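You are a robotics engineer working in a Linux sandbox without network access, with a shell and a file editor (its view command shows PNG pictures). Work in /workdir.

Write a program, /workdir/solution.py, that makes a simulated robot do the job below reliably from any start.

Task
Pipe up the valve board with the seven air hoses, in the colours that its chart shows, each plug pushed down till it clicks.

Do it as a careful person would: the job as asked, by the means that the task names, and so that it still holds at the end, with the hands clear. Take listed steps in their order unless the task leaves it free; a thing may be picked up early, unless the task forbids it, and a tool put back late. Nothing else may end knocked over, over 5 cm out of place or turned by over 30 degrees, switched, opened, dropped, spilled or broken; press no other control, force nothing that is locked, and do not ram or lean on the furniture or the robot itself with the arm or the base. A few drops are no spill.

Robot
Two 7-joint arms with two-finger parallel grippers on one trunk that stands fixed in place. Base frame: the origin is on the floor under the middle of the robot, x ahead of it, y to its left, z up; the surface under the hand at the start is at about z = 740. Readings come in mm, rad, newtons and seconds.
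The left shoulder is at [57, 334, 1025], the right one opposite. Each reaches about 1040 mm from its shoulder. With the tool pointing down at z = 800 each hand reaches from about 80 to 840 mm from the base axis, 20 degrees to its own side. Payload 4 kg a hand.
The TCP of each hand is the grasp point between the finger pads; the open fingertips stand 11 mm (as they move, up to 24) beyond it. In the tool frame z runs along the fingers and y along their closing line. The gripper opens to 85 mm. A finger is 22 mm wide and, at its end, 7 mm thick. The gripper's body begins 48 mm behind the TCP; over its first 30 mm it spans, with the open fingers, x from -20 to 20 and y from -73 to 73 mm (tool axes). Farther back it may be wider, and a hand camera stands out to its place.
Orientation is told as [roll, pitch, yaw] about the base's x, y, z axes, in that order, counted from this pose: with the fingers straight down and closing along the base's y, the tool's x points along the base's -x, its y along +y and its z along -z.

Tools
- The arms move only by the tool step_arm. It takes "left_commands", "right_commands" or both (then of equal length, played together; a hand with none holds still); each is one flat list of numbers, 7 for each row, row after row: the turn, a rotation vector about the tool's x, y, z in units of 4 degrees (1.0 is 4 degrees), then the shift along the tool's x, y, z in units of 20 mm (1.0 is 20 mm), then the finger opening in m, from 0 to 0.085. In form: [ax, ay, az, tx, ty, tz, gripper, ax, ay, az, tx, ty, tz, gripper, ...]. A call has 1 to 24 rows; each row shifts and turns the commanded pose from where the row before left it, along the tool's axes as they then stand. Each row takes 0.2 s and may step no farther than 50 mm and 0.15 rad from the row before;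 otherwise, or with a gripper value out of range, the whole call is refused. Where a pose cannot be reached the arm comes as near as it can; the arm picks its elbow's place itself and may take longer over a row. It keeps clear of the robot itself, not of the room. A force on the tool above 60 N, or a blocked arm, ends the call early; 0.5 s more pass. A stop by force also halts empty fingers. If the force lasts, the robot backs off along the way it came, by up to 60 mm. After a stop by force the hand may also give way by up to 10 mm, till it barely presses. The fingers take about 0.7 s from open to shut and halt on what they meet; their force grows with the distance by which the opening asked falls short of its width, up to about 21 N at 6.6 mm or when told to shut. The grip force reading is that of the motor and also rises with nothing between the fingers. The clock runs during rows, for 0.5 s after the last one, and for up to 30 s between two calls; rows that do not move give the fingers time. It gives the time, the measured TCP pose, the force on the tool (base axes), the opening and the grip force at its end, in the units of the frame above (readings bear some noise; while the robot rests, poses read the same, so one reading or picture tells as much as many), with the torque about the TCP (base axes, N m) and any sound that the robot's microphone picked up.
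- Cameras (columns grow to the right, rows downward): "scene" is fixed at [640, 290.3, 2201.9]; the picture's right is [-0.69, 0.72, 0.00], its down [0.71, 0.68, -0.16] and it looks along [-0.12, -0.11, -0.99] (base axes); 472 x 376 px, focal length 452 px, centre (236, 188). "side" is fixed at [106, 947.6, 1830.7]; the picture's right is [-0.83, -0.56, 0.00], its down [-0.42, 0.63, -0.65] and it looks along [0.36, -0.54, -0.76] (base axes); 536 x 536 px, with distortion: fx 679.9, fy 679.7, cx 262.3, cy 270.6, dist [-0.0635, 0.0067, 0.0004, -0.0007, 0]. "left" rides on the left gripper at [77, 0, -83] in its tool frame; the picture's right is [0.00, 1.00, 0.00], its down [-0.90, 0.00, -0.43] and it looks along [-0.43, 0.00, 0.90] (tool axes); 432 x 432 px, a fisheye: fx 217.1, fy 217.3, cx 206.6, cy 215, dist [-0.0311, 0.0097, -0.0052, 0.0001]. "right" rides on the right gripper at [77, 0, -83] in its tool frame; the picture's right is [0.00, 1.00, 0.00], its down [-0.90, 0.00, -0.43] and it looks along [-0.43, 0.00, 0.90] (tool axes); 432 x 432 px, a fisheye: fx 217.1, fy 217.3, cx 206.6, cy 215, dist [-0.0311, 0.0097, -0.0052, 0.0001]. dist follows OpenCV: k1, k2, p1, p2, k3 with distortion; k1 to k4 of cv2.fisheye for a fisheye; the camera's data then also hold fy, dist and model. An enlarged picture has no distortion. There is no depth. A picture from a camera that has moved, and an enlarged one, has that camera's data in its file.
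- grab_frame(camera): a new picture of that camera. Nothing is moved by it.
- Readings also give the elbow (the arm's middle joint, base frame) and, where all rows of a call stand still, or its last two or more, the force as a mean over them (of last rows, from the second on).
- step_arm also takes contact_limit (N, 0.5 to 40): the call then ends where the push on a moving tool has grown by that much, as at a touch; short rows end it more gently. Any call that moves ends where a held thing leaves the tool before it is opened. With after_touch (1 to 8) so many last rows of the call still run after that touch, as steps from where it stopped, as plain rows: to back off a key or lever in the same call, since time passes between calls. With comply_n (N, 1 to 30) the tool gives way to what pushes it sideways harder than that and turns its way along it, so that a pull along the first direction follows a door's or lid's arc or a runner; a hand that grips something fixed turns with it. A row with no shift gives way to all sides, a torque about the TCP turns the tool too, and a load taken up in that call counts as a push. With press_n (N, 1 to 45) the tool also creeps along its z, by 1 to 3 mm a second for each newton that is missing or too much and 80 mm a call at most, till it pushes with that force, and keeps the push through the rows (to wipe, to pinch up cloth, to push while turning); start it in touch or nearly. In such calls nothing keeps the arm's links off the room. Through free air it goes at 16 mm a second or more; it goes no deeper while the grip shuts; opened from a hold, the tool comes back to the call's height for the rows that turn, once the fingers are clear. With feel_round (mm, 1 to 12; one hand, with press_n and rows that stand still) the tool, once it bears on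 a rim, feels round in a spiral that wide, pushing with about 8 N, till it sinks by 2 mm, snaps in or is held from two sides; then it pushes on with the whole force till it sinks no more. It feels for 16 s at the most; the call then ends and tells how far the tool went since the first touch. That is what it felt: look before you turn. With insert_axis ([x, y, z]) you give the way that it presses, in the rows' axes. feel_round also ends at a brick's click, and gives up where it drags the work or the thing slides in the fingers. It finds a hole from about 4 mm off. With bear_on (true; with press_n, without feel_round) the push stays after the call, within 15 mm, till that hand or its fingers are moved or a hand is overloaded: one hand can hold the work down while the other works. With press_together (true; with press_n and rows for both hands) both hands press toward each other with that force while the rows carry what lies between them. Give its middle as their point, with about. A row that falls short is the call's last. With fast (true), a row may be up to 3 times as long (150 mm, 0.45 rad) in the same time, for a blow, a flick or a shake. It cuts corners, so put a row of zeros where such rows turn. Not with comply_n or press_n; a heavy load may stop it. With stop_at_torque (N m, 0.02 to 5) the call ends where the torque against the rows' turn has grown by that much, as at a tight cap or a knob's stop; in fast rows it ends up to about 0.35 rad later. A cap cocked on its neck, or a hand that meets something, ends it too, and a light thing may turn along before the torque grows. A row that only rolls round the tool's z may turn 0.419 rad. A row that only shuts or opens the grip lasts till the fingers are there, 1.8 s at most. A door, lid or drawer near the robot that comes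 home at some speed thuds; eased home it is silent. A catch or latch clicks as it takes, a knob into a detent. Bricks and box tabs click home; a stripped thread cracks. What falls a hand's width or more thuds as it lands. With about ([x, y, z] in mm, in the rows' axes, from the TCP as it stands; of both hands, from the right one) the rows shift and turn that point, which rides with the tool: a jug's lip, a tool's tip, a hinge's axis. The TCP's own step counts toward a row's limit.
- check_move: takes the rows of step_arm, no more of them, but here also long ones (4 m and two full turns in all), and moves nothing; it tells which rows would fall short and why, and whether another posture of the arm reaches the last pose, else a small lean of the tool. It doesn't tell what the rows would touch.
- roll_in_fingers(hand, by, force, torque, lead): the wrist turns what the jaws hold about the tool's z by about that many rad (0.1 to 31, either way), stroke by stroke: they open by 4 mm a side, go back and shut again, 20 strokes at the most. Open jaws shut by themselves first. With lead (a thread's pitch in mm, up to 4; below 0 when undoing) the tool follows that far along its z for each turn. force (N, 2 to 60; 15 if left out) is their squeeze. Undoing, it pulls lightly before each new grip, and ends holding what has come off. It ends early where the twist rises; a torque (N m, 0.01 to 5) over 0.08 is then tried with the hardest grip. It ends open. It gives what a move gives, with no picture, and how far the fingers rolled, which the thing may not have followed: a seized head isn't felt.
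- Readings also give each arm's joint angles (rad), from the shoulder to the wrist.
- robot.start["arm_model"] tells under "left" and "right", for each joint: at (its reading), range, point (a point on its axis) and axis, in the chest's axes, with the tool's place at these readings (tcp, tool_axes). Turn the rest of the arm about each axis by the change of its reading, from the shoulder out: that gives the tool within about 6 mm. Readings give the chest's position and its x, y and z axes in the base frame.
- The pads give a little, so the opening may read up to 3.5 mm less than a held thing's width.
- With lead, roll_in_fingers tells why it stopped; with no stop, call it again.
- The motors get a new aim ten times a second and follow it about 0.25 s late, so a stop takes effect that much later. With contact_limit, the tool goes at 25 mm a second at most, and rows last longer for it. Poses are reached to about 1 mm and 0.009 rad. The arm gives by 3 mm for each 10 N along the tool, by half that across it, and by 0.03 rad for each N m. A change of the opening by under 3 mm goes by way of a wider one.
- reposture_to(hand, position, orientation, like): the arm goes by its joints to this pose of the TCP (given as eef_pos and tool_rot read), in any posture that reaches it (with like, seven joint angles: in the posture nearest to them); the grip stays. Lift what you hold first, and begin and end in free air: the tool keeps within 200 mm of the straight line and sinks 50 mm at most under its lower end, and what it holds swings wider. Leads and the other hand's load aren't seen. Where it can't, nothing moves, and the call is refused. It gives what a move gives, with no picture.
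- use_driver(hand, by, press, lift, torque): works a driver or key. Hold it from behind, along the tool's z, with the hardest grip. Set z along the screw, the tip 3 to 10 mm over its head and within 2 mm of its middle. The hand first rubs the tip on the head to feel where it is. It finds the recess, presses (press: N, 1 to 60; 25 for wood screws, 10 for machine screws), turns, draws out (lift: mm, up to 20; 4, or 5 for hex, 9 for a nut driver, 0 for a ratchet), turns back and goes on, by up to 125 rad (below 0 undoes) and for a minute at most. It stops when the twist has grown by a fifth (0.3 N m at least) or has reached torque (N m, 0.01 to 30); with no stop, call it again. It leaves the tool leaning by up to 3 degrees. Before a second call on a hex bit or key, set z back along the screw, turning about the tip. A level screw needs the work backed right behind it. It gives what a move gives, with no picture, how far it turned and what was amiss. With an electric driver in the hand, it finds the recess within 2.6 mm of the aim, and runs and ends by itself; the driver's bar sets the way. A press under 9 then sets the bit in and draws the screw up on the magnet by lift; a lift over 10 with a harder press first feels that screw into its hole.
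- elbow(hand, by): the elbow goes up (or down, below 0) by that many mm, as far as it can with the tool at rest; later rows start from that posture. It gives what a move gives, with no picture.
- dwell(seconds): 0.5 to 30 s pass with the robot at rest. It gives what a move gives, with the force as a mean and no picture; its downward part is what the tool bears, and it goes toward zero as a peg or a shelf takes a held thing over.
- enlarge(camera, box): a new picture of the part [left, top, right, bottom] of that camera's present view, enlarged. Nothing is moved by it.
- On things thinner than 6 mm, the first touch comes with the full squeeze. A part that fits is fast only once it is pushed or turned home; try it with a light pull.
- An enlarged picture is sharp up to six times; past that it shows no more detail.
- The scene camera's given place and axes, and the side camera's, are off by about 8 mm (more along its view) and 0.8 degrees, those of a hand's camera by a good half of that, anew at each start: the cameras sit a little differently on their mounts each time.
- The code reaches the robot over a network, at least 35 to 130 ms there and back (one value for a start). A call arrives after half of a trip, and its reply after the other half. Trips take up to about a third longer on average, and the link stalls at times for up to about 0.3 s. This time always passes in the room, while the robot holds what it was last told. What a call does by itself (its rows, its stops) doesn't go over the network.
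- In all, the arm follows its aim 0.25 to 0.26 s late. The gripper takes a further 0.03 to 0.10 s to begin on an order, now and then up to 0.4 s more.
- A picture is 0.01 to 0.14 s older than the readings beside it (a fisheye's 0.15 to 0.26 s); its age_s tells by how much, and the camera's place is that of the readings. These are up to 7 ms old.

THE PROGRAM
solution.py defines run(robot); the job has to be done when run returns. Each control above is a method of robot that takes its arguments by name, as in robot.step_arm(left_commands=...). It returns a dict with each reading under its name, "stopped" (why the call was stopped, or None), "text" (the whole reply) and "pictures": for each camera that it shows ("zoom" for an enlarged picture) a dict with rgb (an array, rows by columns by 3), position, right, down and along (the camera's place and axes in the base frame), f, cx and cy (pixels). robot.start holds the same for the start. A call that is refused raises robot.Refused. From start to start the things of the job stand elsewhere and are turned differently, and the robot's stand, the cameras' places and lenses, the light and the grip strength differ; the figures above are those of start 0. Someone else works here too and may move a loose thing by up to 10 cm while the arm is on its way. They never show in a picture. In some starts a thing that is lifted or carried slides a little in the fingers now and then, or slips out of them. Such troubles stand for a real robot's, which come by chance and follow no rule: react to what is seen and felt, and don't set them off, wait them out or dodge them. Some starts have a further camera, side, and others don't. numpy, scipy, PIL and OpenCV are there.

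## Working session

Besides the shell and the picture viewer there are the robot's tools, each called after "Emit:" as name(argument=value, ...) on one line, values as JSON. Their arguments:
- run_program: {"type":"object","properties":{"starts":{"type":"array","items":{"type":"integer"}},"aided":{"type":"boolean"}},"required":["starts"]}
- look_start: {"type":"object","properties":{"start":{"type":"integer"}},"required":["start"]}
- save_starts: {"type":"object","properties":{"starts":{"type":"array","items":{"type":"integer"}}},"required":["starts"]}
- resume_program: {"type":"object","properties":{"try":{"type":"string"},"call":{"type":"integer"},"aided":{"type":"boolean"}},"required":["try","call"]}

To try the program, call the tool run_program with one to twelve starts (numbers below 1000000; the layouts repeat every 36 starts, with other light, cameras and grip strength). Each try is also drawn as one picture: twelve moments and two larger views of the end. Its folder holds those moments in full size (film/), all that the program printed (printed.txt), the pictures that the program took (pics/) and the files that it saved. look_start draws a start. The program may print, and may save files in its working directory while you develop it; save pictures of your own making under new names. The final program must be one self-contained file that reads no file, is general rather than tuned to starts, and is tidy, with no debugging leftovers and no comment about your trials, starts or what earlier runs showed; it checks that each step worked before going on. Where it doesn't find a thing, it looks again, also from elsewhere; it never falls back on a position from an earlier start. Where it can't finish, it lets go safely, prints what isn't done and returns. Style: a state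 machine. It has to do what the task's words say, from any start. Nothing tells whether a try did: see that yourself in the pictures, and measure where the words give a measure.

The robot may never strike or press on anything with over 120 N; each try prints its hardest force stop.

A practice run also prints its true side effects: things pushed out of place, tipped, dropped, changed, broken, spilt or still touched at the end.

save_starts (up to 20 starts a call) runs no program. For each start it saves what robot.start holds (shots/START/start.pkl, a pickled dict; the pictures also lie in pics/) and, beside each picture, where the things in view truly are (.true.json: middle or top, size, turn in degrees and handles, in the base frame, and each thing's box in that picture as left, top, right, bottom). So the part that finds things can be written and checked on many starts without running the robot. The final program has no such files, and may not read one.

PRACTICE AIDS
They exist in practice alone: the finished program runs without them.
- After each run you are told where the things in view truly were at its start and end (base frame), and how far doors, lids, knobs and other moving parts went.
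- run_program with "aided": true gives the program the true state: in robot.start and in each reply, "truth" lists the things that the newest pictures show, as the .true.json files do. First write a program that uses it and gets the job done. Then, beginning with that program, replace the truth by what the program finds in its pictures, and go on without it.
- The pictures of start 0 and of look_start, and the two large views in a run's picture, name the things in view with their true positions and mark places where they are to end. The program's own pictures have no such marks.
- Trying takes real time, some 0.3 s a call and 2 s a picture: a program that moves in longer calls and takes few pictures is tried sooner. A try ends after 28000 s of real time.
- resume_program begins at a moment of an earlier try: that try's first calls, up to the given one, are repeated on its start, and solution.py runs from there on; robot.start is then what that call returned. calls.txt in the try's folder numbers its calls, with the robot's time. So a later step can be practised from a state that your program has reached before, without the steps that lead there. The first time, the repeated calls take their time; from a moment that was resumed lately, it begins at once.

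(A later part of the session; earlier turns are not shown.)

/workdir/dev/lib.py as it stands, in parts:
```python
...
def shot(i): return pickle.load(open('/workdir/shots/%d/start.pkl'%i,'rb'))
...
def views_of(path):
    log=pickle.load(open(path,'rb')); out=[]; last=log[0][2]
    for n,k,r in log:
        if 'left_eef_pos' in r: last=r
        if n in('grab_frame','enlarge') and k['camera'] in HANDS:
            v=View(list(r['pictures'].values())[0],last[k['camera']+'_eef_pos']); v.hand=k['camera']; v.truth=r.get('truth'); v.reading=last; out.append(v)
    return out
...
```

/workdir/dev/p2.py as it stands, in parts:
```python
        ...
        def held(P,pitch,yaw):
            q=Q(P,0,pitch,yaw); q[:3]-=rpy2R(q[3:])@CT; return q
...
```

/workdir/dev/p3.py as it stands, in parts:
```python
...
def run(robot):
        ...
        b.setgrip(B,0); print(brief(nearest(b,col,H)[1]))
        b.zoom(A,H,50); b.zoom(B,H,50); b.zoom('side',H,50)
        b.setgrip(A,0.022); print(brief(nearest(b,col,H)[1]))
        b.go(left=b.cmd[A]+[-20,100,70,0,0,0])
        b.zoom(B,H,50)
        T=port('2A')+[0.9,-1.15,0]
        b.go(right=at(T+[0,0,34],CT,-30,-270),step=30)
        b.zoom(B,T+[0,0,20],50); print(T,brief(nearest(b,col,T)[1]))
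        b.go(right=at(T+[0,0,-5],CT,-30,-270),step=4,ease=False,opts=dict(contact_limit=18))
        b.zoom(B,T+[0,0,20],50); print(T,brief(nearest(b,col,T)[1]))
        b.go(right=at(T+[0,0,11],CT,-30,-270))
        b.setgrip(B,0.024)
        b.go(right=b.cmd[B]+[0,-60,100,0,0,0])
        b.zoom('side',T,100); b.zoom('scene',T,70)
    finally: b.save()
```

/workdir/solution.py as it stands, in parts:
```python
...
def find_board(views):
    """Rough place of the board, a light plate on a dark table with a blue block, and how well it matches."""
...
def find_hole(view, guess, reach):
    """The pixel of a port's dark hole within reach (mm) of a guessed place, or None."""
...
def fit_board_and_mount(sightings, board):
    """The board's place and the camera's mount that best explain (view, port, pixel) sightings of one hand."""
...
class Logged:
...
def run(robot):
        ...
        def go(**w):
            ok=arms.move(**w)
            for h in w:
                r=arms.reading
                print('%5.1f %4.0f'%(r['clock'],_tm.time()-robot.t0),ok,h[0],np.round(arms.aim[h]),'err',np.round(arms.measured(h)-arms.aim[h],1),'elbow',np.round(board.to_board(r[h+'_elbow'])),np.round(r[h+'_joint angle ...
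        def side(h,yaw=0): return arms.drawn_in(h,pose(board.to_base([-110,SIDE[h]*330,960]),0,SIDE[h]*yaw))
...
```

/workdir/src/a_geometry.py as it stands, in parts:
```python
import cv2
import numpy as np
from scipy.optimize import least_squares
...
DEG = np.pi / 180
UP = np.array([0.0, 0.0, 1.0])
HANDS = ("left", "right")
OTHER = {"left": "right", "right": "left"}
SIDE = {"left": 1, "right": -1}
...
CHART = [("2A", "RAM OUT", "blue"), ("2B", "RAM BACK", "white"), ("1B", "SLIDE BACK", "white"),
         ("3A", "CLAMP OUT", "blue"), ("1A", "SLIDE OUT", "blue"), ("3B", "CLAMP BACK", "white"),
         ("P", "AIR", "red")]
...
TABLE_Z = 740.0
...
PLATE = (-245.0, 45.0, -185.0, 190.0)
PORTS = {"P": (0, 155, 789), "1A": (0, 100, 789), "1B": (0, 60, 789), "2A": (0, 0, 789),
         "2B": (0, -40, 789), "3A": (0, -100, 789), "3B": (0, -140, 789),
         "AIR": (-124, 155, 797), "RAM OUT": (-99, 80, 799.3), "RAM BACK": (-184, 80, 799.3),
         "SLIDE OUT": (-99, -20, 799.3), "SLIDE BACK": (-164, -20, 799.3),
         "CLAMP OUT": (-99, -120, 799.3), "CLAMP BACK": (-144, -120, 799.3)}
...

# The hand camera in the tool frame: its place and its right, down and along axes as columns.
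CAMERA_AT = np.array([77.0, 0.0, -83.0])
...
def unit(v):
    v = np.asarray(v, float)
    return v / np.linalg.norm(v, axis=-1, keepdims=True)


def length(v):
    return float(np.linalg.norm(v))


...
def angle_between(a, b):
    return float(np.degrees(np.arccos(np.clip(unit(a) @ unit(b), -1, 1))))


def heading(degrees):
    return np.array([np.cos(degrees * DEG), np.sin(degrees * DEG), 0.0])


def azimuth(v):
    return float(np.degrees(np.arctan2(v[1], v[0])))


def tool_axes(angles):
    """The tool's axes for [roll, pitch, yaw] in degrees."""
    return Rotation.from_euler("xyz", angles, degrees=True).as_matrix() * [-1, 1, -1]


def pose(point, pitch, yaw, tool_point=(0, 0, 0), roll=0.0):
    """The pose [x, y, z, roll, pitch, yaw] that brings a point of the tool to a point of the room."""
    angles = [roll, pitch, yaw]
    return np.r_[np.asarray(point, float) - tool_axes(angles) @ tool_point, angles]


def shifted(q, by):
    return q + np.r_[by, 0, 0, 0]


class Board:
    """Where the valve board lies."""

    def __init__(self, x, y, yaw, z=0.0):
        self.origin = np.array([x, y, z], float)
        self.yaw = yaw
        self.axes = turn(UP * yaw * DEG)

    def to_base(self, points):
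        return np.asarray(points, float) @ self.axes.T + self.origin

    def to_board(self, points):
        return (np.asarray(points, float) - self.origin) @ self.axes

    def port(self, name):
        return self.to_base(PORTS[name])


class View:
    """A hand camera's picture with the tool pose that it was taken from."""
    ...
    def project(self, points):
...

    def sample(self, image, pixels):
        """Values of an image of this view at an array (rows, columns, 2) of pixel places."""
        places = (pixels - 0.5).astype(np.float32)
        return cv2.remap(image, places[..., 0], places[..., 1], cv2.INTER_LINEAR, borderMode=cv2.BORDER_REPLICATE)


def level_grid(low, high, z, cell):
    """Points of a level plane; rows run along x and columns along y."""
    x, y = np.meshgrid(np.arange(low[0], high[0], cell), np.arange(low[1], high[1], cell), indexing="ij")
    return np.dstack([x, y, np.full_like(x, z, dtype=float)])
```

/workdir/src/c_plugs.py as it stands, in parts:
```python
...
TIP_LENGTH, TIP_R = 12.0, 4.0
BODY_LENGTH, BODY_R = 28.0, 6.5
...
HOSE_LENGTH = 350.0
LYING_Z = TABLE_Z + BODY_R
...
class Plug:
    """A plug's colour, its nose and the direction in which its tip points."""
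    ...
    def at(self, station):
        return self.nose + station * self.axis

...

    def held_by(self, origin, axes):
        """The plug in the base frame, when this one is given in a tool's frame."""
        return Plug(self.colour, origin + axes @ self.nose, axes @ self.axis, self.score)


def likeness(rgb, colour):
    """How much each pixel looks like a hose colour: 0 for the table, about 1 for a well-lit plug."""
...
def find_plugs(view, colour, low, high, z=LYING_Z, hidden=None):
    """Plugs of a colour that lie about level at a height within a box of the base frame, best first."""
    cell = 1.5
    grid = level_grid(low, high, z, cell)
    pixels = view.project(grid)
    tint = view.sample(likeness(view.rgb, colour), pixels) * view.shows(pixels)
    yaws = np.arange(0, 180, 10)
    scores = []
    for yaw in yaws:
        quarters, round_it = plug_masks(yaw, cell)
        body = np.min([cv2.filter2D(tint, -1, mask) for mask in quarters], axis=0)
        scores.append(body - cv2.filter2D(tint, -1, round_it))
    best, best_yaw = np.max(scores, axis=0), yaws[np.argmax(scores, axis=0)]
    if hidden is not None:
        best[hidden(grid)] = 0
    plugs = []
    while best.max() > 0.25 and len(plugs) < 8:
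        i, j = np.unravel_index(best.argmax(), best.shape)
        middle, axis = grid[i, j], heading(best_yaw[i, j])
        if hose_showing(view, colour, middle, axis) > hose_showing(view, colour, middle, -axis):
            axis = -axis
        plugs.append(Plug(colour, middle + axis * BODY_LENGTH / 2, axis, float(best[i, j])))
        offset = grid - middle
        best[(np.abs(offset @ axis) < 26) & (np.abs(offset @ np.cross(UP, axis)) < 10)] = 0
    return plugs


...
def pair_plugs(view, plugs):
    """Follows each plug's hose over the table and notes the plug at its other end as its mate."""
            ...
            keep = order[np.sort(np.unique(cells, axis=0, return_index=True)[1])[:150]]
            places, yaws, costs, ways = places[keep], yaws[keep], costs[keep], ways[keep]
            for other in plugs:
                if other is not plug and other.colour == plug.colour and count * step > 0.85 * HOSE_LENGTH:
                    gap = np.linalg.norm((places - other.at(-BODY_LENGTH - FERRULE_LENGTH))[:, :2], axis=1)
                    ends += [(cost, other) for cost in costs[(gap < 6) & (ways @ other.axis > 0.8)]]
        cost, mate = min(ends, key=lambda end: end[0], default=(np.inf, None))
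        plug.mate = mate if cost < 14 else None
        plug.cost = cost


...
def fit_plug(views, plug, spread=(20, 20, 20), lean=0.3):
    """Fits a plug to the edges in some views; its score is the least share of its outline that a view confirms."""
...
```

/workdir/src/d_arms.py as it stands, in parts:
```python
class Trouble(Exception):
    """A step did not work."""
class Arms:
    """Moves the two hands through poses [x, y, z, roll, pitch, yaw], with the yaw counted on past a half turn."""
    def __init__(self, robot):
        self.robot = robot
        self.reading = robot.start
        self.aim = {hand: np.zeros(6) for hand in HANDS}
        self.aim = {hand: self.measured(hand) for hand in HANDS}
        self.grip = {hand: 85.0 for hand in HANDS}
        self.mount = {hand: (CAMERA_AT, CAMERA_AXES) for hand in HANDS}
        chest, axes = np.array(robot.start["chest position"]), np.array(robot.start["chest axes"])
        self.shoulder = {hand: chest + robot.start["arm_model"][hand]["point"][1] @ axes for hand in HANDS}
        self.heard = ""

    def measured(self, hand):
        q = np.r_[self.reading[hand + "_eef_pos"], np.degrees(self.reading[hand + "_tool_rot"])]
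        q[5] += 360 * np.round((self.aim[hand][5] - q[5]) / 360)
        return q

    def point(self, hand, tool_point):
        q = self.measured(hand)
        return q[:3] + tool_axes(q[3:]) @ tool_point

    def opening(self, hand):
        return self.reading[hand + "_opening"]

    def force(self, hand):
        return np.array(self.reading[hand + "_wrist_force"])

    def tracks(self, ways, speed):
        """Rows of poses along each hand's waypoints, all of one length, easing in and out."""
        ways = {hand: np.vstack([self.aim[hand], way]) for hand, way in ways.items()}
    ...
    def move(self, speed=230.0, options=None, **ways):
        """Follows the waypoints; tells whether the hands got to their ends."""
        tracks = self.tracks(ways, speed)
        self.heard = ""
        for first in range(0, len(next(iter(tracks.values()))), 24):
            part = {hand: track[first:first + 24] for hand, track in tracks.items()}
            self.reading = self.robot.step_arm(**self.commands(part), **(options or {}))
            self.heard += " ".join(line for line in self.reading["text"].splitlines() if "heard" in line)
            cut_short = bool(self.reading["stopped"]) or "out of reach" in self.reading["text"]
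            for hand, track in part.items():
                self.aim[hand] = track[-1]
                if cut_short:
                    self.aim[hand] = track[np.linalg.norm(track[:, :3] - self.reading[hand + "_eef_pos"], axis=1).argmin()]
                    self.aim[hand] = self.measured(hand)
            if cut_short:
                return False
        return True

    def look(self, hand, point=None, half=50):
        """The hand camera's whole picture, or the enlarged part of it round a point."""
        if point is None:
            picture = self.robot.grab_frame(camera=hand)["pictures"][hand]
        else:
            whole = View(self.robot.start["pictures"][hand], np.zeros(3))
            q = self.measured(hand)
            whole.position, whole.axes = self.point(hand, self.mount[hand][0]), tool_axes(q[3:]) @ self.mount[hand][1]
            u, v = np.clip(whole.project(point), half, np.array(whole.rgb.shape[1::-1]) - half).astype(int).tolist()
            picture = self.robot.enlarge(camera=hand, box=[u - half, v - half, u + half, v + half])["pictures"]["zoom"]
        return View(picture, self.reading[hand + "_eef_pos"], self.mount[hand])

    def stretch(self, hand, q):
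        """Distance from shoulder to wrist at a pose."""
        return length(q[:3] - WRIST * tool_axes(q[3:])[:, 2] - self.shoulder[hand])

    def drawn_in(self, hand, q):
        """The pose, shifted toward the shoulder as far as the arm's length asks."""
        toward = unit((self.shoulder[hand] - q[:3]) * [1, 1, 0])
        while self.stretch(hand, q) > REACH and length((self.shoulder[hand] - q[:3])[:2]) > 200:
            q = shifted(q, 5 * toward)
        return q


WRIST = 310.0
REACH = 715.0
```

```bash
cd /workdir; python3 - <<'E'
t=open('src/a_geometry.py').read()
t=t.replace('''    def sample(self, image, pixels):''','''    def past_fingers(self, points):
        """Whether points are seen clear of the hand's own fingers."""
        d = (points - self.position) @ self.tool
        return d[..., 0] > -0.57 * d[..., 2]

    def in_tool_frame(self):
        view = copy.copy(self)
        view.position, view.axes = (self.position - self.tcp) @ self.tool, self.tool.T @ self.axes
        return view

    def sample(self, image, pixels):''').replace("import cv2\n","import copy\n\nimport cv2\n")
t=t.replace('''# The hand camera in''','''WRIST = 310.0  # from the TCP back to the wrist
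REACH = 726.0  # the longest way from shoulder to wrist

# The hand camera in''')
open('src/a_geometry.py','w').write(t)
t=open('src/c_plugs.py').read()
t=t.replace("while best.max() > 0.25 and",'while best.max() > (0.42 if colour == "white" else 0.25) and')
t=t.replace("        plug.cost = cost\n","")
t=t.replace('''    def held_by(self, origin, axes):
        """The plug in the base frame, when this one is given in a tool's frame."""
        return Plug(self.colour, origin + axes @ self.nose, axes @ self.axis, self.score)
''','''    def from_tool(self, q):
        """This plug, given in the frame of a tool at a pose, in the base frame."""
        return Plug(self.colour, q[:3] + tool_axes(q[3:]) @ self.nose, tool_axes(q[3:]) @ self.axis, self.score)

    def to_tool(self, q):
        return Plug(self.colour, (self.nose - q[:3]) @ tool_axes(q[3:]), self.axis @ tool_axes(q[3:]), self.score)

    def slid(self, by):
        return Plug(self.colour, self.at(by), self.axis)

    @property
    def slant(self):
        """In a tool's frame: the angle from the fingers' direction toward the camera."""
        return float(np.degrees(np.arctan2(self.axis[0], self.axis[2])))

    @property
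    def dip(self):
        """In the base frame: how far the tip points below the level."""
        return float(np.degrees(np.arcsin(-self.axis[2])))
''')
open('src/c_plugs.py','w').write(t)
t=open('src/d_arms.py').read()
t=t[:t.index("\n\nWRIST = 310")]
t=t.replace('''        self.aim = {hand: np.zeros(6) for hand in HANDS}
        self.aim = {hand: self.measured(hand) for hand in HANDS}
''','''        self.aim = {hand: np.zeros(6) for hand in HANDS}
''').replace('''        self.heard = ""

    def measured''','''        self.heard = ""
        for hand in HANDS:
            self.take_bearings(hand)

    def take_bearings(self, hand):
        """Takes the measured pose as the aim, its yaw on the turn that the last joint stands in."""
        q = self.measured(hand)
        self.aim[hand][5] = self.bearing(hand, q) + SIDE[hand] * (180 - self.reading[hand + "_joint angles"][6] / DEG)
        self.aim[hand] = self.measured(hand)

    def bearing(self, hand, q):
        return azimuth(wrist(q) - self.shoulder[hand])

    def unwound(self, hand, q):
        """The same pose with its yaw on the turn that the last joint can reach."""
        first = self.bearing(hand, q) - SIDE[hand] * 5
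        return np.r_[q[:5], first + SIDE[hand] * (SIDE[hand] * (q[5] - first) % 360)]

    def measured''').replace("length(q[:3] - WRIST * tool_axes(q[3:])[:, 2] - self.shoulder[hand])","length(wrist(q) - self.shoulder[hand])")
t=t.replace("self.stretch(hand, q) > REACH and","self.stretch(hand, q) > REACH - 8 and")
t=t.replace('''    def look(self''','''    def go(self, speed=230.0, options=None, **ways):
        if not self.move(speed, options, **ways):
            raise Trouble("a hand was stopped on its way: " + (self.reading["stopped"] or "out of reach"))

    def settle(self, hand, q, within=0.6):
        """Steps off what a move has left between the tool and a pose."""
        for _ in range(2):
            miss = self.measured(hand) - q
            if length(miss[:3]) < within and length(miss[3:]) < 0.6:
                break
            self.aim[hand] = self.measured(hand)
            self.go(**{hand: q})

    def set_grip(self, hand, opening):
        self.grip[hand] = opening
        self.move(**{hand: self.aim[hand]})

    def route(self, hand, target, height):
        """Waypoints that rise to a height, cross over, nearly upright where the hand turns far, and come down."""
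        start, end = self.aim[hand].copy(), target.copy()
        rise = np.clip(length((end - start)[:2]) * 2, 0, None)
        top = min(height, max(start[2], end[2]) + rise)
        start[2], end[2] = max(start[2], top), max(end[2], top)
        share = np.linspace(0, 1, 11)
        way = start + share[:, None] * (end - start)
        if abs(end[5] - start[5]) > 60:
            limit = 20 + 70 * np.clip(np.abs(share - 0.5) * 5 - 1.5, 0, 1)
            way[:, 4] = np.clip(way[:, 4], -limit, limit)
            way[:, 5] = start[5] + np.clip(share * 1.3 - 0.15, 0, 1) * (end[5] - start[5])
        return [self.drawn_in(hand, q) for q in way] + [target]

    def reposture(self, hand, q):
        """Goes to a pose by the joints, into the posture with the elbow up."""
        bearing = self.bearing(hand, q)
        last = np.clip(180 - SIDE[hand] * (q[5] - bearing), -165, 165) * DEG
        like = [-SIDE[hand] * bearing * DEG, 0.5, 0.0, 1.5, 0.0, 1.2, float(last)]
        self.reading = self.robot.reposture_to(hand=hand, position=q[:3].tolist(), like=like,
                                               orientation=(((q[3:] + 180) % 360 - 180) * DEG).tolist())
        self.take_bearings(hand)

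    def look(self''')
t=t.replace("                    self.aim[hand] = track[np.linalg.norm(track[:, :3] - self.reading[hand + \"_eef_pos\"], axis=1).argmin()]\n                    self.aim[hand] = self.measured(hand)\n","                    self.take_bearings(hand)\n")
open('src/d_arms.py','w').write(t)
t=open('src/a_geometry.py').read()
t=t.replace('''class Board:''','''def wrist(q):
    return q[:3] - WRIST * tool_axes(q[3:])[:, 2]


class Board:''')
open('src/a_geometry.py','w').write(t)
E
cat > src/e_plan.py <<'E'


def slanted_grasp(across, ahead):
    """A plug that leaves the fingertips at 30 degrees, measured from their corner away from the camera."""
    axis, normal = np.array([0.5, 0, 0.866]), np.array([0.866, 0, -0.5])
    return Plug(None, np.array([-11, 0, FINGER_END]) + across * normal + ahead * axis, axis)


# Ways to hold a plug, as its place in the tool frame.
FINGER_END = 24.0
BY_TIP = Plug(None, (12.5, 0, FINGER_END - 5.3), (-1, 0, 0))  # from above, to hand it over or to move it
BY_BODY = slanted_grasp(5.3, 16.5)  # from the table, ready to be pushed in
TAKEN_OVER = slanted_grasp(12.0, 17.5)  # from the other hand, ready to be pushed in

# The hand as balls in the tool frame: x, y, z and radius.
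HAND_BALLS = np.array([(0, 14, 12, 10), (0, -14, 12, 10), (0, 20, -12, 13), (0, -20, -12, 13), (0, 30, -38, 16),
                       (0, -30, -38, 16), (0, 25, -65, 24), (0, -25, -65, 24), (0, 0, -105, 44), (77, 0, -90, 20),
                       (-45, 0, -120, 18), (0, 0, -160, 48), (60, 25, -180, 25), (60, -25, -180, 25),
                       (0, 0, -230, 48), (0, 0, -310, 62)], float)

# What stands about, as boxes in the board's frame: the valves, the air block and cylinders, the bin, the tools, the wall.
BOXES = np.array([[(-30, -165, 700), (45, 180, 790)], [(-147, 132, 700), (-101, 178, 797)],
                  [(-225, 65, 700), (-85, 95, 799)], [(-205, -35, 700), (-85, -5, 799)],
                  [(-185, -135, 700), (-85, -105, 799)], [(115, 400, 700), (400, 700, 875)],
                  [(105, -700, 700), (400, -230, 860)], [(-900, -900, 0), (400, -605, 3000)]], float)


class Planner:
    """Chooses poses that the arms reach and that keep the hands clear of the things on the table."""

    def __init__(self, arms, board):
        self.arms = arms
        self.board = board
        self.chart_edge = {1: 60.0, -1: 60.0}

    def note_chart(self, view, side):
        """Notes how near the chart's foot comes to the hoses on one side of the board."""
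        spots = level_grid((30, min(205 * side, 360 * side)), (170, max(205 * side, 360 * side)), TABLE_Z, 2.0)
        light = view.sample(likeness(view.rgb, "white"), view.project(self.board.to_base(spots))) > 0.4
        wide = cv2.morphologyEx(light.astype(np.uint8), cv2.MORPH_OPEN, np.ones((10, 10), np.uint8)) > 0
        self.chart_edge[side] = float(np.clip(spots[wide][:, 0].min(initial=150), 50, 150))

    def room(self, q):
        """The least distance from the hand at a pose to anything but the table."""
        centres = self.board.to_board(q[:3] + HAND_BALLS[:, :3] @ tool_axes(q[3:]).T)
        outside = np.maximum(np.maximum(BOXES[:, 0] - centres[:, None], centres[:, None] - BOXES[:, 1]), 0)
        gaps = np.linalg.norm(outside, axis=2).min(axis=1)
        x, y, z = centres.T
        edge = np.where(np.abs(y) < 200, 60, np.where(y > 0, self.chart_edge[1], self.chart_edge[-1]))
        chart = np.max([0.87 * (edge - x) + 0.5 * (z - TABLE_Z), np.abs(y) - 360, z - 1010], axis=0)
        return float((np.minimum(gaps, chart) - HAND_BALLS[:, 3]).min())

    def strain(self, hand, q):
        """Zero for an easy pose, growing as the arm nears its length or the end of a wrist joint."""
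        to_wrist = wrist(q) - self.arms.shoulder[hand]
        if length(to_wrist) > REACH:
            return np.inf
        wound = SIDE[hand] * (q[5] - azimuth(to_wrist))
        bend = np.arccos(np.clip((length(to_wrist) ** 2 + 314 ** 2 - 421 ** 2) / (2 * 314 * length(to_wrist)), -1, 1))
        rise = np.arcsin(to_wrist[2] / length(to_wrist)) - bend
        forearm = heading(azimuth(to_wrist)) * np.cos(rise) + UP * np.sin(rise)
        folded = angle_between(forearm, tool_axes(q[3:])[:, 2])
        if folded > 112:
            return np.inf
        return (max(length(to_wrist) - 660, 0) + 3 * max(abs(wound - 180) - 155, 0) + 3 * max(folded - 95, 0)
                + 3 * max(20 - folded, 0))

    def grasp_pose(self, hand, plug, grasp, roll=0.0):
        """The pose in which a hand has a plug that lies about level in a grasp, with its camera on top."""
        if grasp.slant < 0:
            depth = UP * 15 * np.sin(abs(roll) * DEG)
            q = pose(plug.nose, plug.dip - 90 - grasp.slant, azimuth(plug.axis), grasp.nose + depth, roll)
        else:
            q = pose(plug.nose, 90 - plug.dip - grasp.slant, azimuth(-plug.axis), grasp.nose)
        return self.arms.unwound(hand, q)

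    def best_grasp(self, hand, plug, grasp):
        """The cost and the roll of the best way to take a plug in a grasp."""
        options = []
        for roll in (0, 6, -6, 12, -12) if grasp.slant < 0 else (0,):
            q = self.grasp_pose(hand, plug, grasp, roll)
            room = self.room(q)
            cost = self.strain(hand, shifted(q, 25 * UP)) + 4 * abs(roll) + 5 * max(12 - room, 0)
            options.append((cost if room > 0 else np.inf, roll))
        return min(options)

    def upright_pose(self, hand, held, nose, yaw):
        """The pose that puts a held plug's nose at a point, its tip straight down."""
        return self.arms.unwound(hand, pose(nose, -held.slant, yaw, held.nose))

    def best_insertion(self, hand, port, liked):
        """The cost and the yaw of the best way to push a plug into a port, near a yaw that is liked."""
        options = []
        for yaw in range(0, 360, 10):
            seated = self.upright_pose(hand, BY_BODY, self.board.port(port), yaw)
            cost = self.strain(hand, shifted(seated, 50 * UP)) + 0.5 * angle_between(heading(yaw), heading(liked))
            options.append((cost + 5 * max(10 - self.room(shifted(seated, 12 * UP)), 0), yaw))
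        return min(options)

    def giving_pose(self, hand, held, nose, yaw):
        return self.arms.unwound(hand, pose(nose, -30 - held.slant, yaw, held.nose))

    def taking_pose(self, hand, plug):
        q = pose(plug.nose, plug.dip - 90 - TAKEN_OVER.slant, azimuth(plug.axis), TAKEN_OVER.nose)
        return self.arms.unwound(hand, q)

    def best_handover(self, giver, held, anchor):
        """The giver's best pose for a handover, with slack in the hose where its other end is fast at an anchor."""
        side, options = SIDE[giver], []
        for x in range(-240, -39, 40):
            for y in range(-40, 281, 40):
                nose = self.board.to_base([x, side * y, 925])
                away = 0 if anchor is None else length((nose - anchor)[:2])
                pull = 0.1 * abs(y - 200) if anchor is None else abs(away - 150) + 3 * max(away - 190, 0)
                for yaw in (70, 90, 110):
                    give = self.giving_pose(giver, held, nose, side * yaw)
                    take = self.taking_pose(OTHER[giver], held.from_tool(give))
                    cost = (pull + 0.2 * abs(x + 140) + 0.5 * abs(yaw - 90) + 0.1 * abs(y - 200) + self.strain(giver, give)
                            + self.strain(OTHER[giver], drawn_back(take, 70)) + self.strain(OTHER[giver], take))
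                    options.append((cost + 5 * max(30 - self.room(drawn_back(give, 70)), 0), give))
        return min(options, key=lambda option: option[0])[1]


def drawn_back(q, by):
    return shifted(q, -by * tool_axes(q[3:])[:, 2])
E
cat > src/f_job.py <<'E'


TRAVEL_Z = 960.0
CARRY_Z = 900.0


class Job:
    """The state machine: each state is a method that returns the next one."""

    def __init__(self, robot):
        self.robot = robot
        self.arms = Arms(robot)
        self.board = self.planner = None
        self.seated = set()
        self.line = self.port = self.side = None
        self.plug = self.hand = self.grasp = self.purpose = self.held = None
        self.tries = 0

    def run(self):
        state = self.locate_board
        while state:
            self.note("state", state.__name__)
            try:
                state = state()
            except Trouble as trouble:
                self.note("TROUBLE", trouble)
                state = self.recover

    def note(self, *words):
        pass

    # Helpers

    def rest_pose(self, hand):
        q = pose(self.board.to_base([-120, SIDE[hand] * 330, TRAVEL_Z]), 0, SIDE[hand] * 90)
        return self.arms.drawn_in(hand, q)

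    def travel(self, height=TRAVEL_Z, speed=230.0, **targets):
        self.arms.go(speed, **{hand: self.arms.route(hand, q, height) for hand, q in targets.items()})

    def rest(self, *hands):
        away = {hand: self.rest_pose(hand) for hand in hands if length(self.arms.aim[hand] - self.rest_pose(hand)) > 5}
        if away:
            self.travel(**away)

    def anchor(self):
        """The port that already holds the other end of the hose in work, or None."""
        return next((self.board.port(port) for port in self.line[:2] if port in self.seated), None)

    def loose_plugs(self, hand, colour):
        """The plugs of a colour on the table at one hand's side, paired where a hose joins them."""
        self.rest(hand)
        view = self.arms.look(hand)

        def hidden(grid):
            x, y, _ = np.moveaxis(self.board.to_board(grid), 2, 0)
            on_plate = (x > PLATE[0]) & (x < PLATE[1]) & (y > PLATE[2]) & (y < PLATE[3])
            behind = x > np.where(np.abs(y) < 200, 50, self.planner.chart_edge[SIDE[hand]])
            return (on_plate & (colour != "red")) | behind | (np.abs(y) > 600) | ~view.past_fingers(grid)

        self.planner.note_chart(view, SIDE[hand])
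        middle = self.board.to_base([-130, SIDE[hand] * 320, 0])[:2]
        plugs = find_plugs(view, colour, middle - 280, middle + 280, hidden=hidden)
        pair_plugs(view, plugs)
        self.note("survey", hand, colour, self.planner.chart_edge, plugs)
        return plugs

    def in_hand(self, hand, expected):
        """Where a held plug sits in the fingers."""
        view = self.arms.look(hand, self.arms.point(hand, expected.middle)).in_tool_frame()
        fit = fit_plug([view], expected, spread=(1.5, 0.5, 1.5), lean=0.04)
        if fit.score < 0.6:
            fits = [fit_plug([view], expected.slid(by), spread=(1.5, 0.5, 1.5), lean=0.04) for by in (-10, -5, 5, 10)]
            fit = max(fits + [fit], key=lambda plug: plug.score)
        self.note("in hand", hand, expected, fit)
        return fit if fit.score > 0.45 else expected

    def check_holding(self, hand):
        if not 6 < self.arms.opening(hand) < 15:
            raise Trouble("the plug is not in the fingers")

    # States

    def locate_board(self):
        arms = self.arms
        self.board, match = find_board([View(self.robot.start["pictures"][hand], arms.measured(hand)[:3]) for hand in HANDS])
        self.planner = Planner(arms, self.board)
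        for hand in HANDS:
            angles = arms.reading[hand + "_joint angles"]
            if min(angles[1], angles[3], angles[5]) < 0 or abs(angles[2]) > 2 or abs(angles[4]) > 2:
                arms.reposture(hand, np.r_[arms.aim[hand][:5], SIDE[hand] * 60])
        self.rest(*HANDS)
        return self.calibrate

    def calibrate(self):
        arms, boards = self.arms, []
        for hand in HANDS:
            side, sightings = SIDE[hand], []
            for place, pitch, yaw in (((-170, 50, 930), 0, 170), ((-100, 0, 880), 50, 90), ((-40, 30, 920), -20, 40)):
                q = arms.drawn_in(hand, pose(self.board.to_base(np.multiply(place, (1, side, 1))), pitch, side * yaw))
                q[5] += arms.bearing(hand, q) if pitch < 0 else 0
                self.travel(height=920, **{hand: arms.drawn_in(hand, q)})
                view = arms.look(hand)
                holes = {port: find_hole(view, self.board.port(port), 15) for port in PORTS}
                sightings += [(view, port, pixel) for port, pixel in holes.items() if pixel is not None]
            board, arms.mount[hand], error = fit_board_and_mount(sightings, self.board)
            self.note("calibration", hand, len(sightings), board.origin, board.yaw, arms.mount[hand][0], error)
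            boards.append(np.r_[board.origin[:2], board.yaw, board.origin[2]])
            self.rest(hand)
        self.board = self.planner.board = Board(*np.mean(boards, axis=0))
        return self.next_plug

    def next_plug(self):
        self.line = next((line for line in CHART if not self.seated >= set(line[:2])), None)
        if self.line is None:
            return self.finish
        self.port = next(port for port in self.line[:2] if port not in self.seated)
        self.side = "left" if PORTS[self.line[0]][1] >= 0 else "right"
        self.tries = 0
        return self.find_plug

    def find_plug(self):
        self.tries += 1
        if self.tries > 5:
            return self.finish
        colour, anchor = self.line[2], self.anchor()
        for hand in (self.side, OTHER[self.side]):
            plugs = self.loose_plugs(hand, colour)
            if anchor is None:
                paired = [plug for plug in plugs if plug.mate] or plugs
                farthest = max(paired, key=lambda plug: plug.nose[0], default=None)
                plugs = [plug for plug in plugs if plug is farthest or plug is farthest.mate]
            else:
                plugs = [plug for plug in plugs if not plug.mate and length(plug.nose - anchor) < HOSE_LENGTH + 80]
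            if plugs and self.choose_way(plugs):
                return self.pick
        raise Trouble("no %s plug found" % colour)

    def choose_way(self, plugs):
        """Chooses a plug, a hand, a grasp and what the grasp is for."""
        planner, options, first = self.planner, [], self.anchor() is None
        for plug in plugs:
            rank = 15 * sum(other.nose[0] > plug.nose[0] for other in plugs)
            for hand in HANDS:
                direct, passed = (planner.best_insertion(h, self.port, 0)[0] for h in (hand, OTHER[hand]))
                by_body, by_tip = (planner.best_grasp(hand, plug, grasp) for grasp in (BY_BODY, BY_TIP))
                across = 100 * (SIDE[hand] * self.board.to_board(plug.nose)[1] < 0)
                options += [(by_body[0] + 0.2 * direct + (0 if first else 150) + rank + across, plug, hand, BY_BODY, 0, "insert"),
                            (by_tip[0] + 0.2 * passed + 100 + rank + across, plug, hand, BY_TIP, by_tip[1], "hand over"),
                            (by_tip[0] + 0.2 * direct + 300 + rank + across, plug, hand, BY_TIP, by_tip[1], "move")]
        cost, self.plug, self.hand, grasp, self.roll, self.purpose = min(options, key=lambda option: option[0])
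        self.grasp = Plug(self.plug.colour, grasp.nose, grasp.axis)
        self.note("way", self.port, round(cost), self.plug, self.hand, self.roll, self.purpose)
        return cost < np.inf

    def pick(self):
        arms, hand, plug = self.arms, self.hand, self.plug

        def grasp_pose():
            q = self.planner.grasp_pose(hand, plug, self.grasp, self.roll)
            q[5] += 360 * np.round((planned[5] - q[5]) / 360)
            return q

        planned = self.planner.grasp_pose(hand, plug, self.grasp, self.roll)
        aside = unit(np.cross(UP, plug.axis))
        aside *= np.sign(aside @ (arms.shoulder[hand] - plug.nose))
        arms.grip[hand] = 21.0 if self.grasp.slant > 0 else 18.0
        self.travel(height=CARRY_Z, **{hand: arms.drawn_in(hand, shifted(planned, 85 * UP + 65 * aside))})
        views = [arms.look(hand, plug.middle, 60)]
        near = find_plugs(views[0], plug.colour, plug.middle[:2] - 45, plug.middle[:2] + 45)
        if not near:
            raise Trouble("the plug is no longer where it lay")
        seen = min(near, key=lambda other: length(other.middle - plug.middle))
        plug = fit_plug(views, Plug(plug.colour, seen.middle + 14 * plug.axis, plug.axis) if length(seen.middle - plug.middle) < 6 else seen,
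                        spread=(20, 20, 5), lean=0.03)
        self.note("first look", seen, plug)
        arms.go(**{hand: [shifted(grasp_pose(), 60 * UP), shifted(grasp_pose(), 30 * UP)]})
        views.append(arms.look(hand, plug.middle, 50))
        plug = fit_plug(views, plug, lean=0.1)
        self.note("second look", plug)
        if plug.score < 0.45:
            raise Trouble("the two looks at the plug disagree")
        if abs(plug.dip) < 4 and plug.middle[2] < LYING_Z + 2:
            level = unit(plug.axis * [1, 1, 0])
            plug = Plug(plug.colour, np.r_[plug.middle[:2], LYING_Z] + level * BODY_LENGTH / 2, level)
        arms.go(100, **{hand: shifted(grasp_pose(), 14 * UP)})
        arms.settle(hand, shifted(grasp_pose(), 14 * UP))
        arms.move(options={"contact_limit": 6}, **{hand: grasp_pose()})
        self.note("down", grasp_pose(), arms.measured(hand) - grasp_pose(), arms.force(hand), arms.reading["stopped"])
        arms.set_grip(hand, 0)
        self.check_holding(hand)
        self.held = plug.to_tool(arms.measured(hand))
        self.held = Plug(plug.colour, self.held.nose * [1, 0, 1], self.held.axis * [1, 0, 1])
        arms.go(120, **{hand: arms.drawn_in(hand, shifted(arms.aim[hand], 50 * UP))})
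        self.check_holding(hand)
        self.held = self.in_hand(hand, self.held)
        return {"insert": self.insert, "hand over": self.hand_over, "move": self.move_nearer}[self.purpose]

    def move_nearer(self):
        arms, hand, planner = self.arms, self.hand, self.planner
        now = self.held.from_tool(arms.aim[hand])
        options = []
        for back in (0, 30, 60, 90):
            for yaw in range(0, 360, 15):
                laid = Plug(now.colour, np.r_[now.nose[0] - back, now.nose[1], LYING_Z + 1], heading(yaw))
                cost = planner.best_grasp(hand, laid, BY_BODY)[0] + planner.best_grasp(hand, laid, self.held)[0]
                options.append((2 * cost + 0.5 * back + 0.5 * angle_between(laid.axis, now.axis), laid))
        laid = min(options, key=lambda option: option[0])[1]
        self.note("lay down", laid)
        q = planner.grasp_pose(hand, laid, self.held)
        arms.go(120, **{hand: [shifted(q, 40 * UP), shifted(q, 12 * UP)]})
        arms.move(options={"contact_limit": 4}, **{hand: q})
        arms.set_grip(hand, 18)
        self.held = None
        arms.go(**{hand: shifted(arms.aim[hand], 50 * UP)})
        return self.find_plug

    def hand_over(self):
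        arms, planner, giver, taker = self.arms, self.planner, self.hand, OTHER[self.hand]
        give = planner.best_handover(giver, self.held, self.anchor())
        arms.grip[taker] = 28.0
        ready = drawn_back(planner.taking_pose(taker, self.held.from_tool(give)), 60)
        self.travel(**{taker: drawn_back(ready, 90)})
        self.travel(height=CARRY_Z, speed=160, **{giver: give})
        self.check_holding(giver)
        arms.go(**{taker: ready})
        self.held = self.in_hand(giver, self.held)
        plug = self.held.from_tool(arms.measured(giver))
        view = arms.look(taker, plug.middle)
        self.note("taker sees", plug, fit_plug([view], plug, spread=(2, 2, 2), lean=0.03))
        take = planner.taking_pose(taker, plug)
        arms.go(90, **{taker: take})
        arms.settle(taker, take)
        arms.set_grip(taker, 0)
        self.note("taken", arms.opening(taker), arms.force(taker), arms.force(giver))
        self.check_holding(taker)
        self.held = plug.to_tool(arms.measured(taker))
        self.held = Plug(plug.colour, self.held.nose * [1, 0, 1], self.held.axis * [1, 0, 1])
        self.hand = taker
        arms.set_grip(giver, 20)
        arms.go(**{giver: [drawn_back(arms.aim[giver], 70)]})
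        self.rest(giver)
        self.check_holding(taker)
        return self.insert

    def insert(self):
        arms, planner, hand, port = self.arms, self.planner, self.hand, self.board.port(self.port)
        liked = 0 if self.purpose == "insert" else -90 * SIDE[hand]
        yaw = planner.best_insertion(hand, self.port, liked)[1]

        def over(height):
            return planner.upright_pose(hand, self.held, port + height * UP, yaw)

        self.travel(height=CARRY_Z, speed=160, **{hand: over(45)})
        self.check_holding(hand)
        self.held = self.in_hand(hand, self.held)
        for attempt in range(2):
            arms.go(100, **{hand: over(TIP_LENGTH + 7)})
            arms.settle(hand, over(TIP_LENGTH + 7))
            self.note("over port", self.port, yaw, arms.force(hand))
            arms.move(options={"contact_limit": 16}, **{hand: over(-16)})
            depth = self.held.from_tool(arms.measured(hand)).nose - port
            self.note("pushed", depth, arms.heard, arms.force(hand))
            if "snap" in arms.heard or "click" in arms.heard:
                return self.release
            arms.look(hand, port)
            arms.go(60, **{hand: over(30)})
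            self.held = self.in_hand(hand, self.held)
        raise Trouble("the plug did not click into " + self.port)

    def release(self):
        arms, hand = self.arms, self.hand
        self.seated.add(self.port)
        self.held = None
        arms.set_grip(hand, 22)
        back = drawn_back(arms.aim[hand], 50)
        arms.go(120, **{hand: back})
        self.note("backed off", arms.force(hand))
        arms.grip[hand] = 40
        self.rest(hand)
        return self.next_plug

    def recover(self):
        arms = self.arms
        for hand in HANDS:
            if arms.grip[hand] == 0 and arms.opening(hand) > 5:
                return self.finish
            arms.set_grip(hand, 25)
        for hand in HANDS:
            try:
                self.rest(hand)
            except Trouble:
                arms.reposture(hand, self.rest_pose(hand))
        return self.find_plug

    def finish(self):
        missing = [port for line in CHART for port in line[:2] if port not in self.seated]
        print("Not plugged in: " + ", ".join(missing) if missing else "All seven hoses are plugged in.")
        return None


def run(robot):
    Job(robot).run()
E
cat > dev/hooks.py <<'E'


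import pickle as _pk, time as _tm, traceback as _tb
np.set_printoptions(linewidth=200,suppress=True,precision=1)
class Logged:
    def __init__(s,robot):
        s._r=robot; s.start=robot.start; s.Refused=robot.Refused; s.log=[('start',{},robot.start)]; s.t0=_tm.time(); s.f=open('notes.txt','w'); s.clock=0; s.truth=None; s.npic=0
    def __getattr__(s,name):
        def f(**k):
            r=getattr(s._r,name)(**k); s.log.append((name,k,r)); s.clock=r.get('clock',s.clock); s.truth=r.get('truth',s.truth)
            for l in r['text'].split('\n'):
                if 'heard' in l or 'out of reach' in l or 'first touch' in l: s.write('   >>',l[:260])
            if r['stopped'] and 'as much as was asked' not in r['stopped']: s.write('   STOP',r['stopped'][:200])
            for h in HANDS:
                if h+'_wrist_force' in r and length(r[h+'_wrist_force'])>6: s.write('   force',h,r[h+'_wrist_force'])
            return r
        return f
    def write(s,*w): print('%3d %5.1f %4.0f'%(len(s.log)-1,s.clock,_tm.time()-s.t0),*w,file=s.f,flush=True)
    def save(s): _pk.dump(s.log,open('log.pkl','wb'))
Plug.__repr__=lambda p:'<%s %s az%.0f dip%.0f sl%.0f s%.2f%s>'%(p.colour,p.nose,azimuth(p.axis),p.dip,p.slant,p.score,' M' if p.mate else '') if length(p.nose)<100 else '<%s %s az%.0f dip%.0f s%.2f%s>'%(p.colour,p.nose,azimuth(p.axis),p.dip,p.score,' M' if p.mate else '')
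def _note(self,*w):
    R=self.robot; R.write(*[round(x,2) if isinstance(x,float) else x for x in w])
    if w[0] in('in hand','second look','taker sees') and R.truth:
        p=w[-1]; h=w[1] if w[0]=='in hand' else None
        if h: p=p.from_tool(self.arms.measured(h))
        T=[t for t in R.truth if t['name']==p.colour+' hose plug']
        if T:
            t=min(T,key=lambda t:length(t['centre']-p.at(-11.5))); R.write('      truth-est',t['centre']-p.at(-11.5),'tilt',t['tilt'],'est',round(90-p.dip))
    if w[0]=='state': R.states.append((len(R.log)-1,w[1],_pk.dumps({k:v for k,v in self.__dict__.items() if k not in('robot','arms','planner')}),_pk.dumps({k:v for k,v in self.arms.__dict__.items() if k!='robot'})))
Job.note=_note
def run(robot):
    robot=Logged(robot); robot.states=[]
    try: Job(robot).run()
    except Exception: robot.write(_tb.format_exc()); raise
    finally: robot.save(); _pk.dump(robot.states,open('states.pkl','wb'))
E
cat > build.sh <<'E'
#!/bin/bash
cd /workdir; cat src/[a-y]_*.py dev/hooks.py > solution.py; python3 -m py_compile solution.py && wc -l solution.py
E
chmod +x build.sh; ./build.sh
cat > dev/fake.py <<'E'
# dry run of planning on saved survey pictures
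from lib import *
Plug.__repr__=lambda p:'<%s %s az%.0f>'%(p.colour,p.nose.round(),azimuth(p.axis))
class R: pass
B=pickle.load(open('boards.pkl','rb'))
for st in (3,7,13,25,26):
    V=views_of('../runs/012_start%d/log.pkl'%st); r=R(); r.start=shot(st); j=Job(r); j.board=Board(*B[st]); j.planner=Planner(j.arms,j.board)
    j.rest=lambda *a:None; j.arms.look=lambda h:(V[4] if st!=26 else V[0]) if h=='left' else V[10]
    j.note=lambda *w:print('  ',*w[1:]) if w[0]=='way' else None
    print(st,j.arms.aim['left'][5],j.arms.aim['right'][5])
    for line in CHART:
        j.next_plug(); t=time.time(); j.find_plug(); j.seated|=set(line[:2])
    t=time.time(); print(j.planner.chart_edge,j.planner.best_handover('left',BY_TIP,j.board.port('P')),j.planner.best_handover('right',BY_TIP,j.board.port('2B')),time.time()-t)
E
cd dev; python3 fake.py
```

```text
1064 solution.py
3 0.11459155902616465 0.0
   2A 0 <blue [712. 165. 746.] az-80> left 0 insert
   2B 115 <white [ 692. -316.  746.] az120> right 0 hand over
   1B 0 <white [611. 204. 746.] az-100> left 0 insert
   3A 101 <blue [ 556. -340.  746.] az100> right 0 hand over
   1A 0 <blue [712. 165. 746.] az-80> left 0 insert
   3B 120 <white [ 692. -316.  746.] az120> right 0 hand over
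   P 0 <red [449. 152. 746.] az-70> left 0 insert
{1: 150.0, -1: 150.0} [536.   174.44 923.52   0.    60.    90.  ] [ 536.   -230.44  923.52    0.     60.    -90.  ] 0.12925457954406738
7 0.0 0.0
   2A 15 <blue [612. 332. 746.] az-90> left 0 insert
   2B 115 <white [ 585. -214.  746.] az90> right 0 hand over
   1B 0 <white [580. 337. 746.] az-80> left 0 insert
   3A 0 <blue [ 520. -156.  746.] az110> right 0 insert
   1A 16 <blue [612. 332. 746.] az-90> left 0 insert
   3B 115 <white [ 585. -214.  746.] az90> right 0 hand over
   P 2 <red [375. 278. 746.] az-70> left 0 insert
{1: 88.0, -1: 50.0} [476.   318.44 923.52   0.    60.    90.  ] [476.   -86.44 923.52   0.    60.   -90.  ] 0.13099074363708496
13 0.11459155902616465 0.0
   2A 0 <blue [709. 305. 746.] az-70> left 0 insert
   2B 0 <white [ 666. -170.  746.] az70> right 0 insert
   1B 0 <white [608. 294. 746.] az-90> left 0 insert
   3A 0 <blue [ 526. -191.  746.] az60> right 0 insert
   1A 1 <blue [709. 305. 746.] az-70> left 0 insert
   3B 0 <white [ 666. -170.  746.] az70> right 0 insert
   P 1 <red [455. 317. 746.] az-100> left 0 insert
{1: 150.0, -1: 112.0} [528.   326.44 923.52   0.    60.    90.  ] [528.   -78.44 923.52   0.    60.   -90.  ] 0.1353135108947754
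25 0.0 0.0
   2A 64 <blue [619. 179. 746.] az-100> left 0 insert
   2B 16 <white [ 612. -345.  746.] az60> right 0 insert
   1B 0 <white [573. 180. 746.] az-100> left 0 insert
   3A 1 <blue [ 541. -337.  746.] az70> right 0 insert
   1A 64 <blue [619. 179. 746.] az-100> left 0 insert
   3B 17 <white [ 612. -345.  746.] az60> right 0 insert
   P 0 <red [408. 149. 746.] az-100> left 0 insert
{1: 148.0, -1: 150.0} [484.   170.44 923.52   0.    60.    90.  ] [ 484.   -234.44  923.52    0.     60.    -90.  ] 0.12850594520568848
26 360.0 0.0
   2A 0 <blue [574. 316. 746.] az-90> left 0 insert
   2B 15 <white [ 721. -175.  746.] az80> right 0 insert
   1B 15 <white [627. 336. 746.] az-90> left 0 insert
   3A 0 <blue [ 632. -152.  746.] az100> right 0 insert
   1A 1 <blue [574. 316. 746.] az-90> left 0 insert
   3B 15 <white [ 721. -175.  746.] az80> right 0 insert
   P 1 <red [488. 319. 746.] az-100> left 0 insert
{1: 118.0, -1: 150.0} [584.   318.44 923.52   0.    60.    90.  ] [584.   -86.44 923.52   0.    60.   -90.  ] 0.13077449798583984
```

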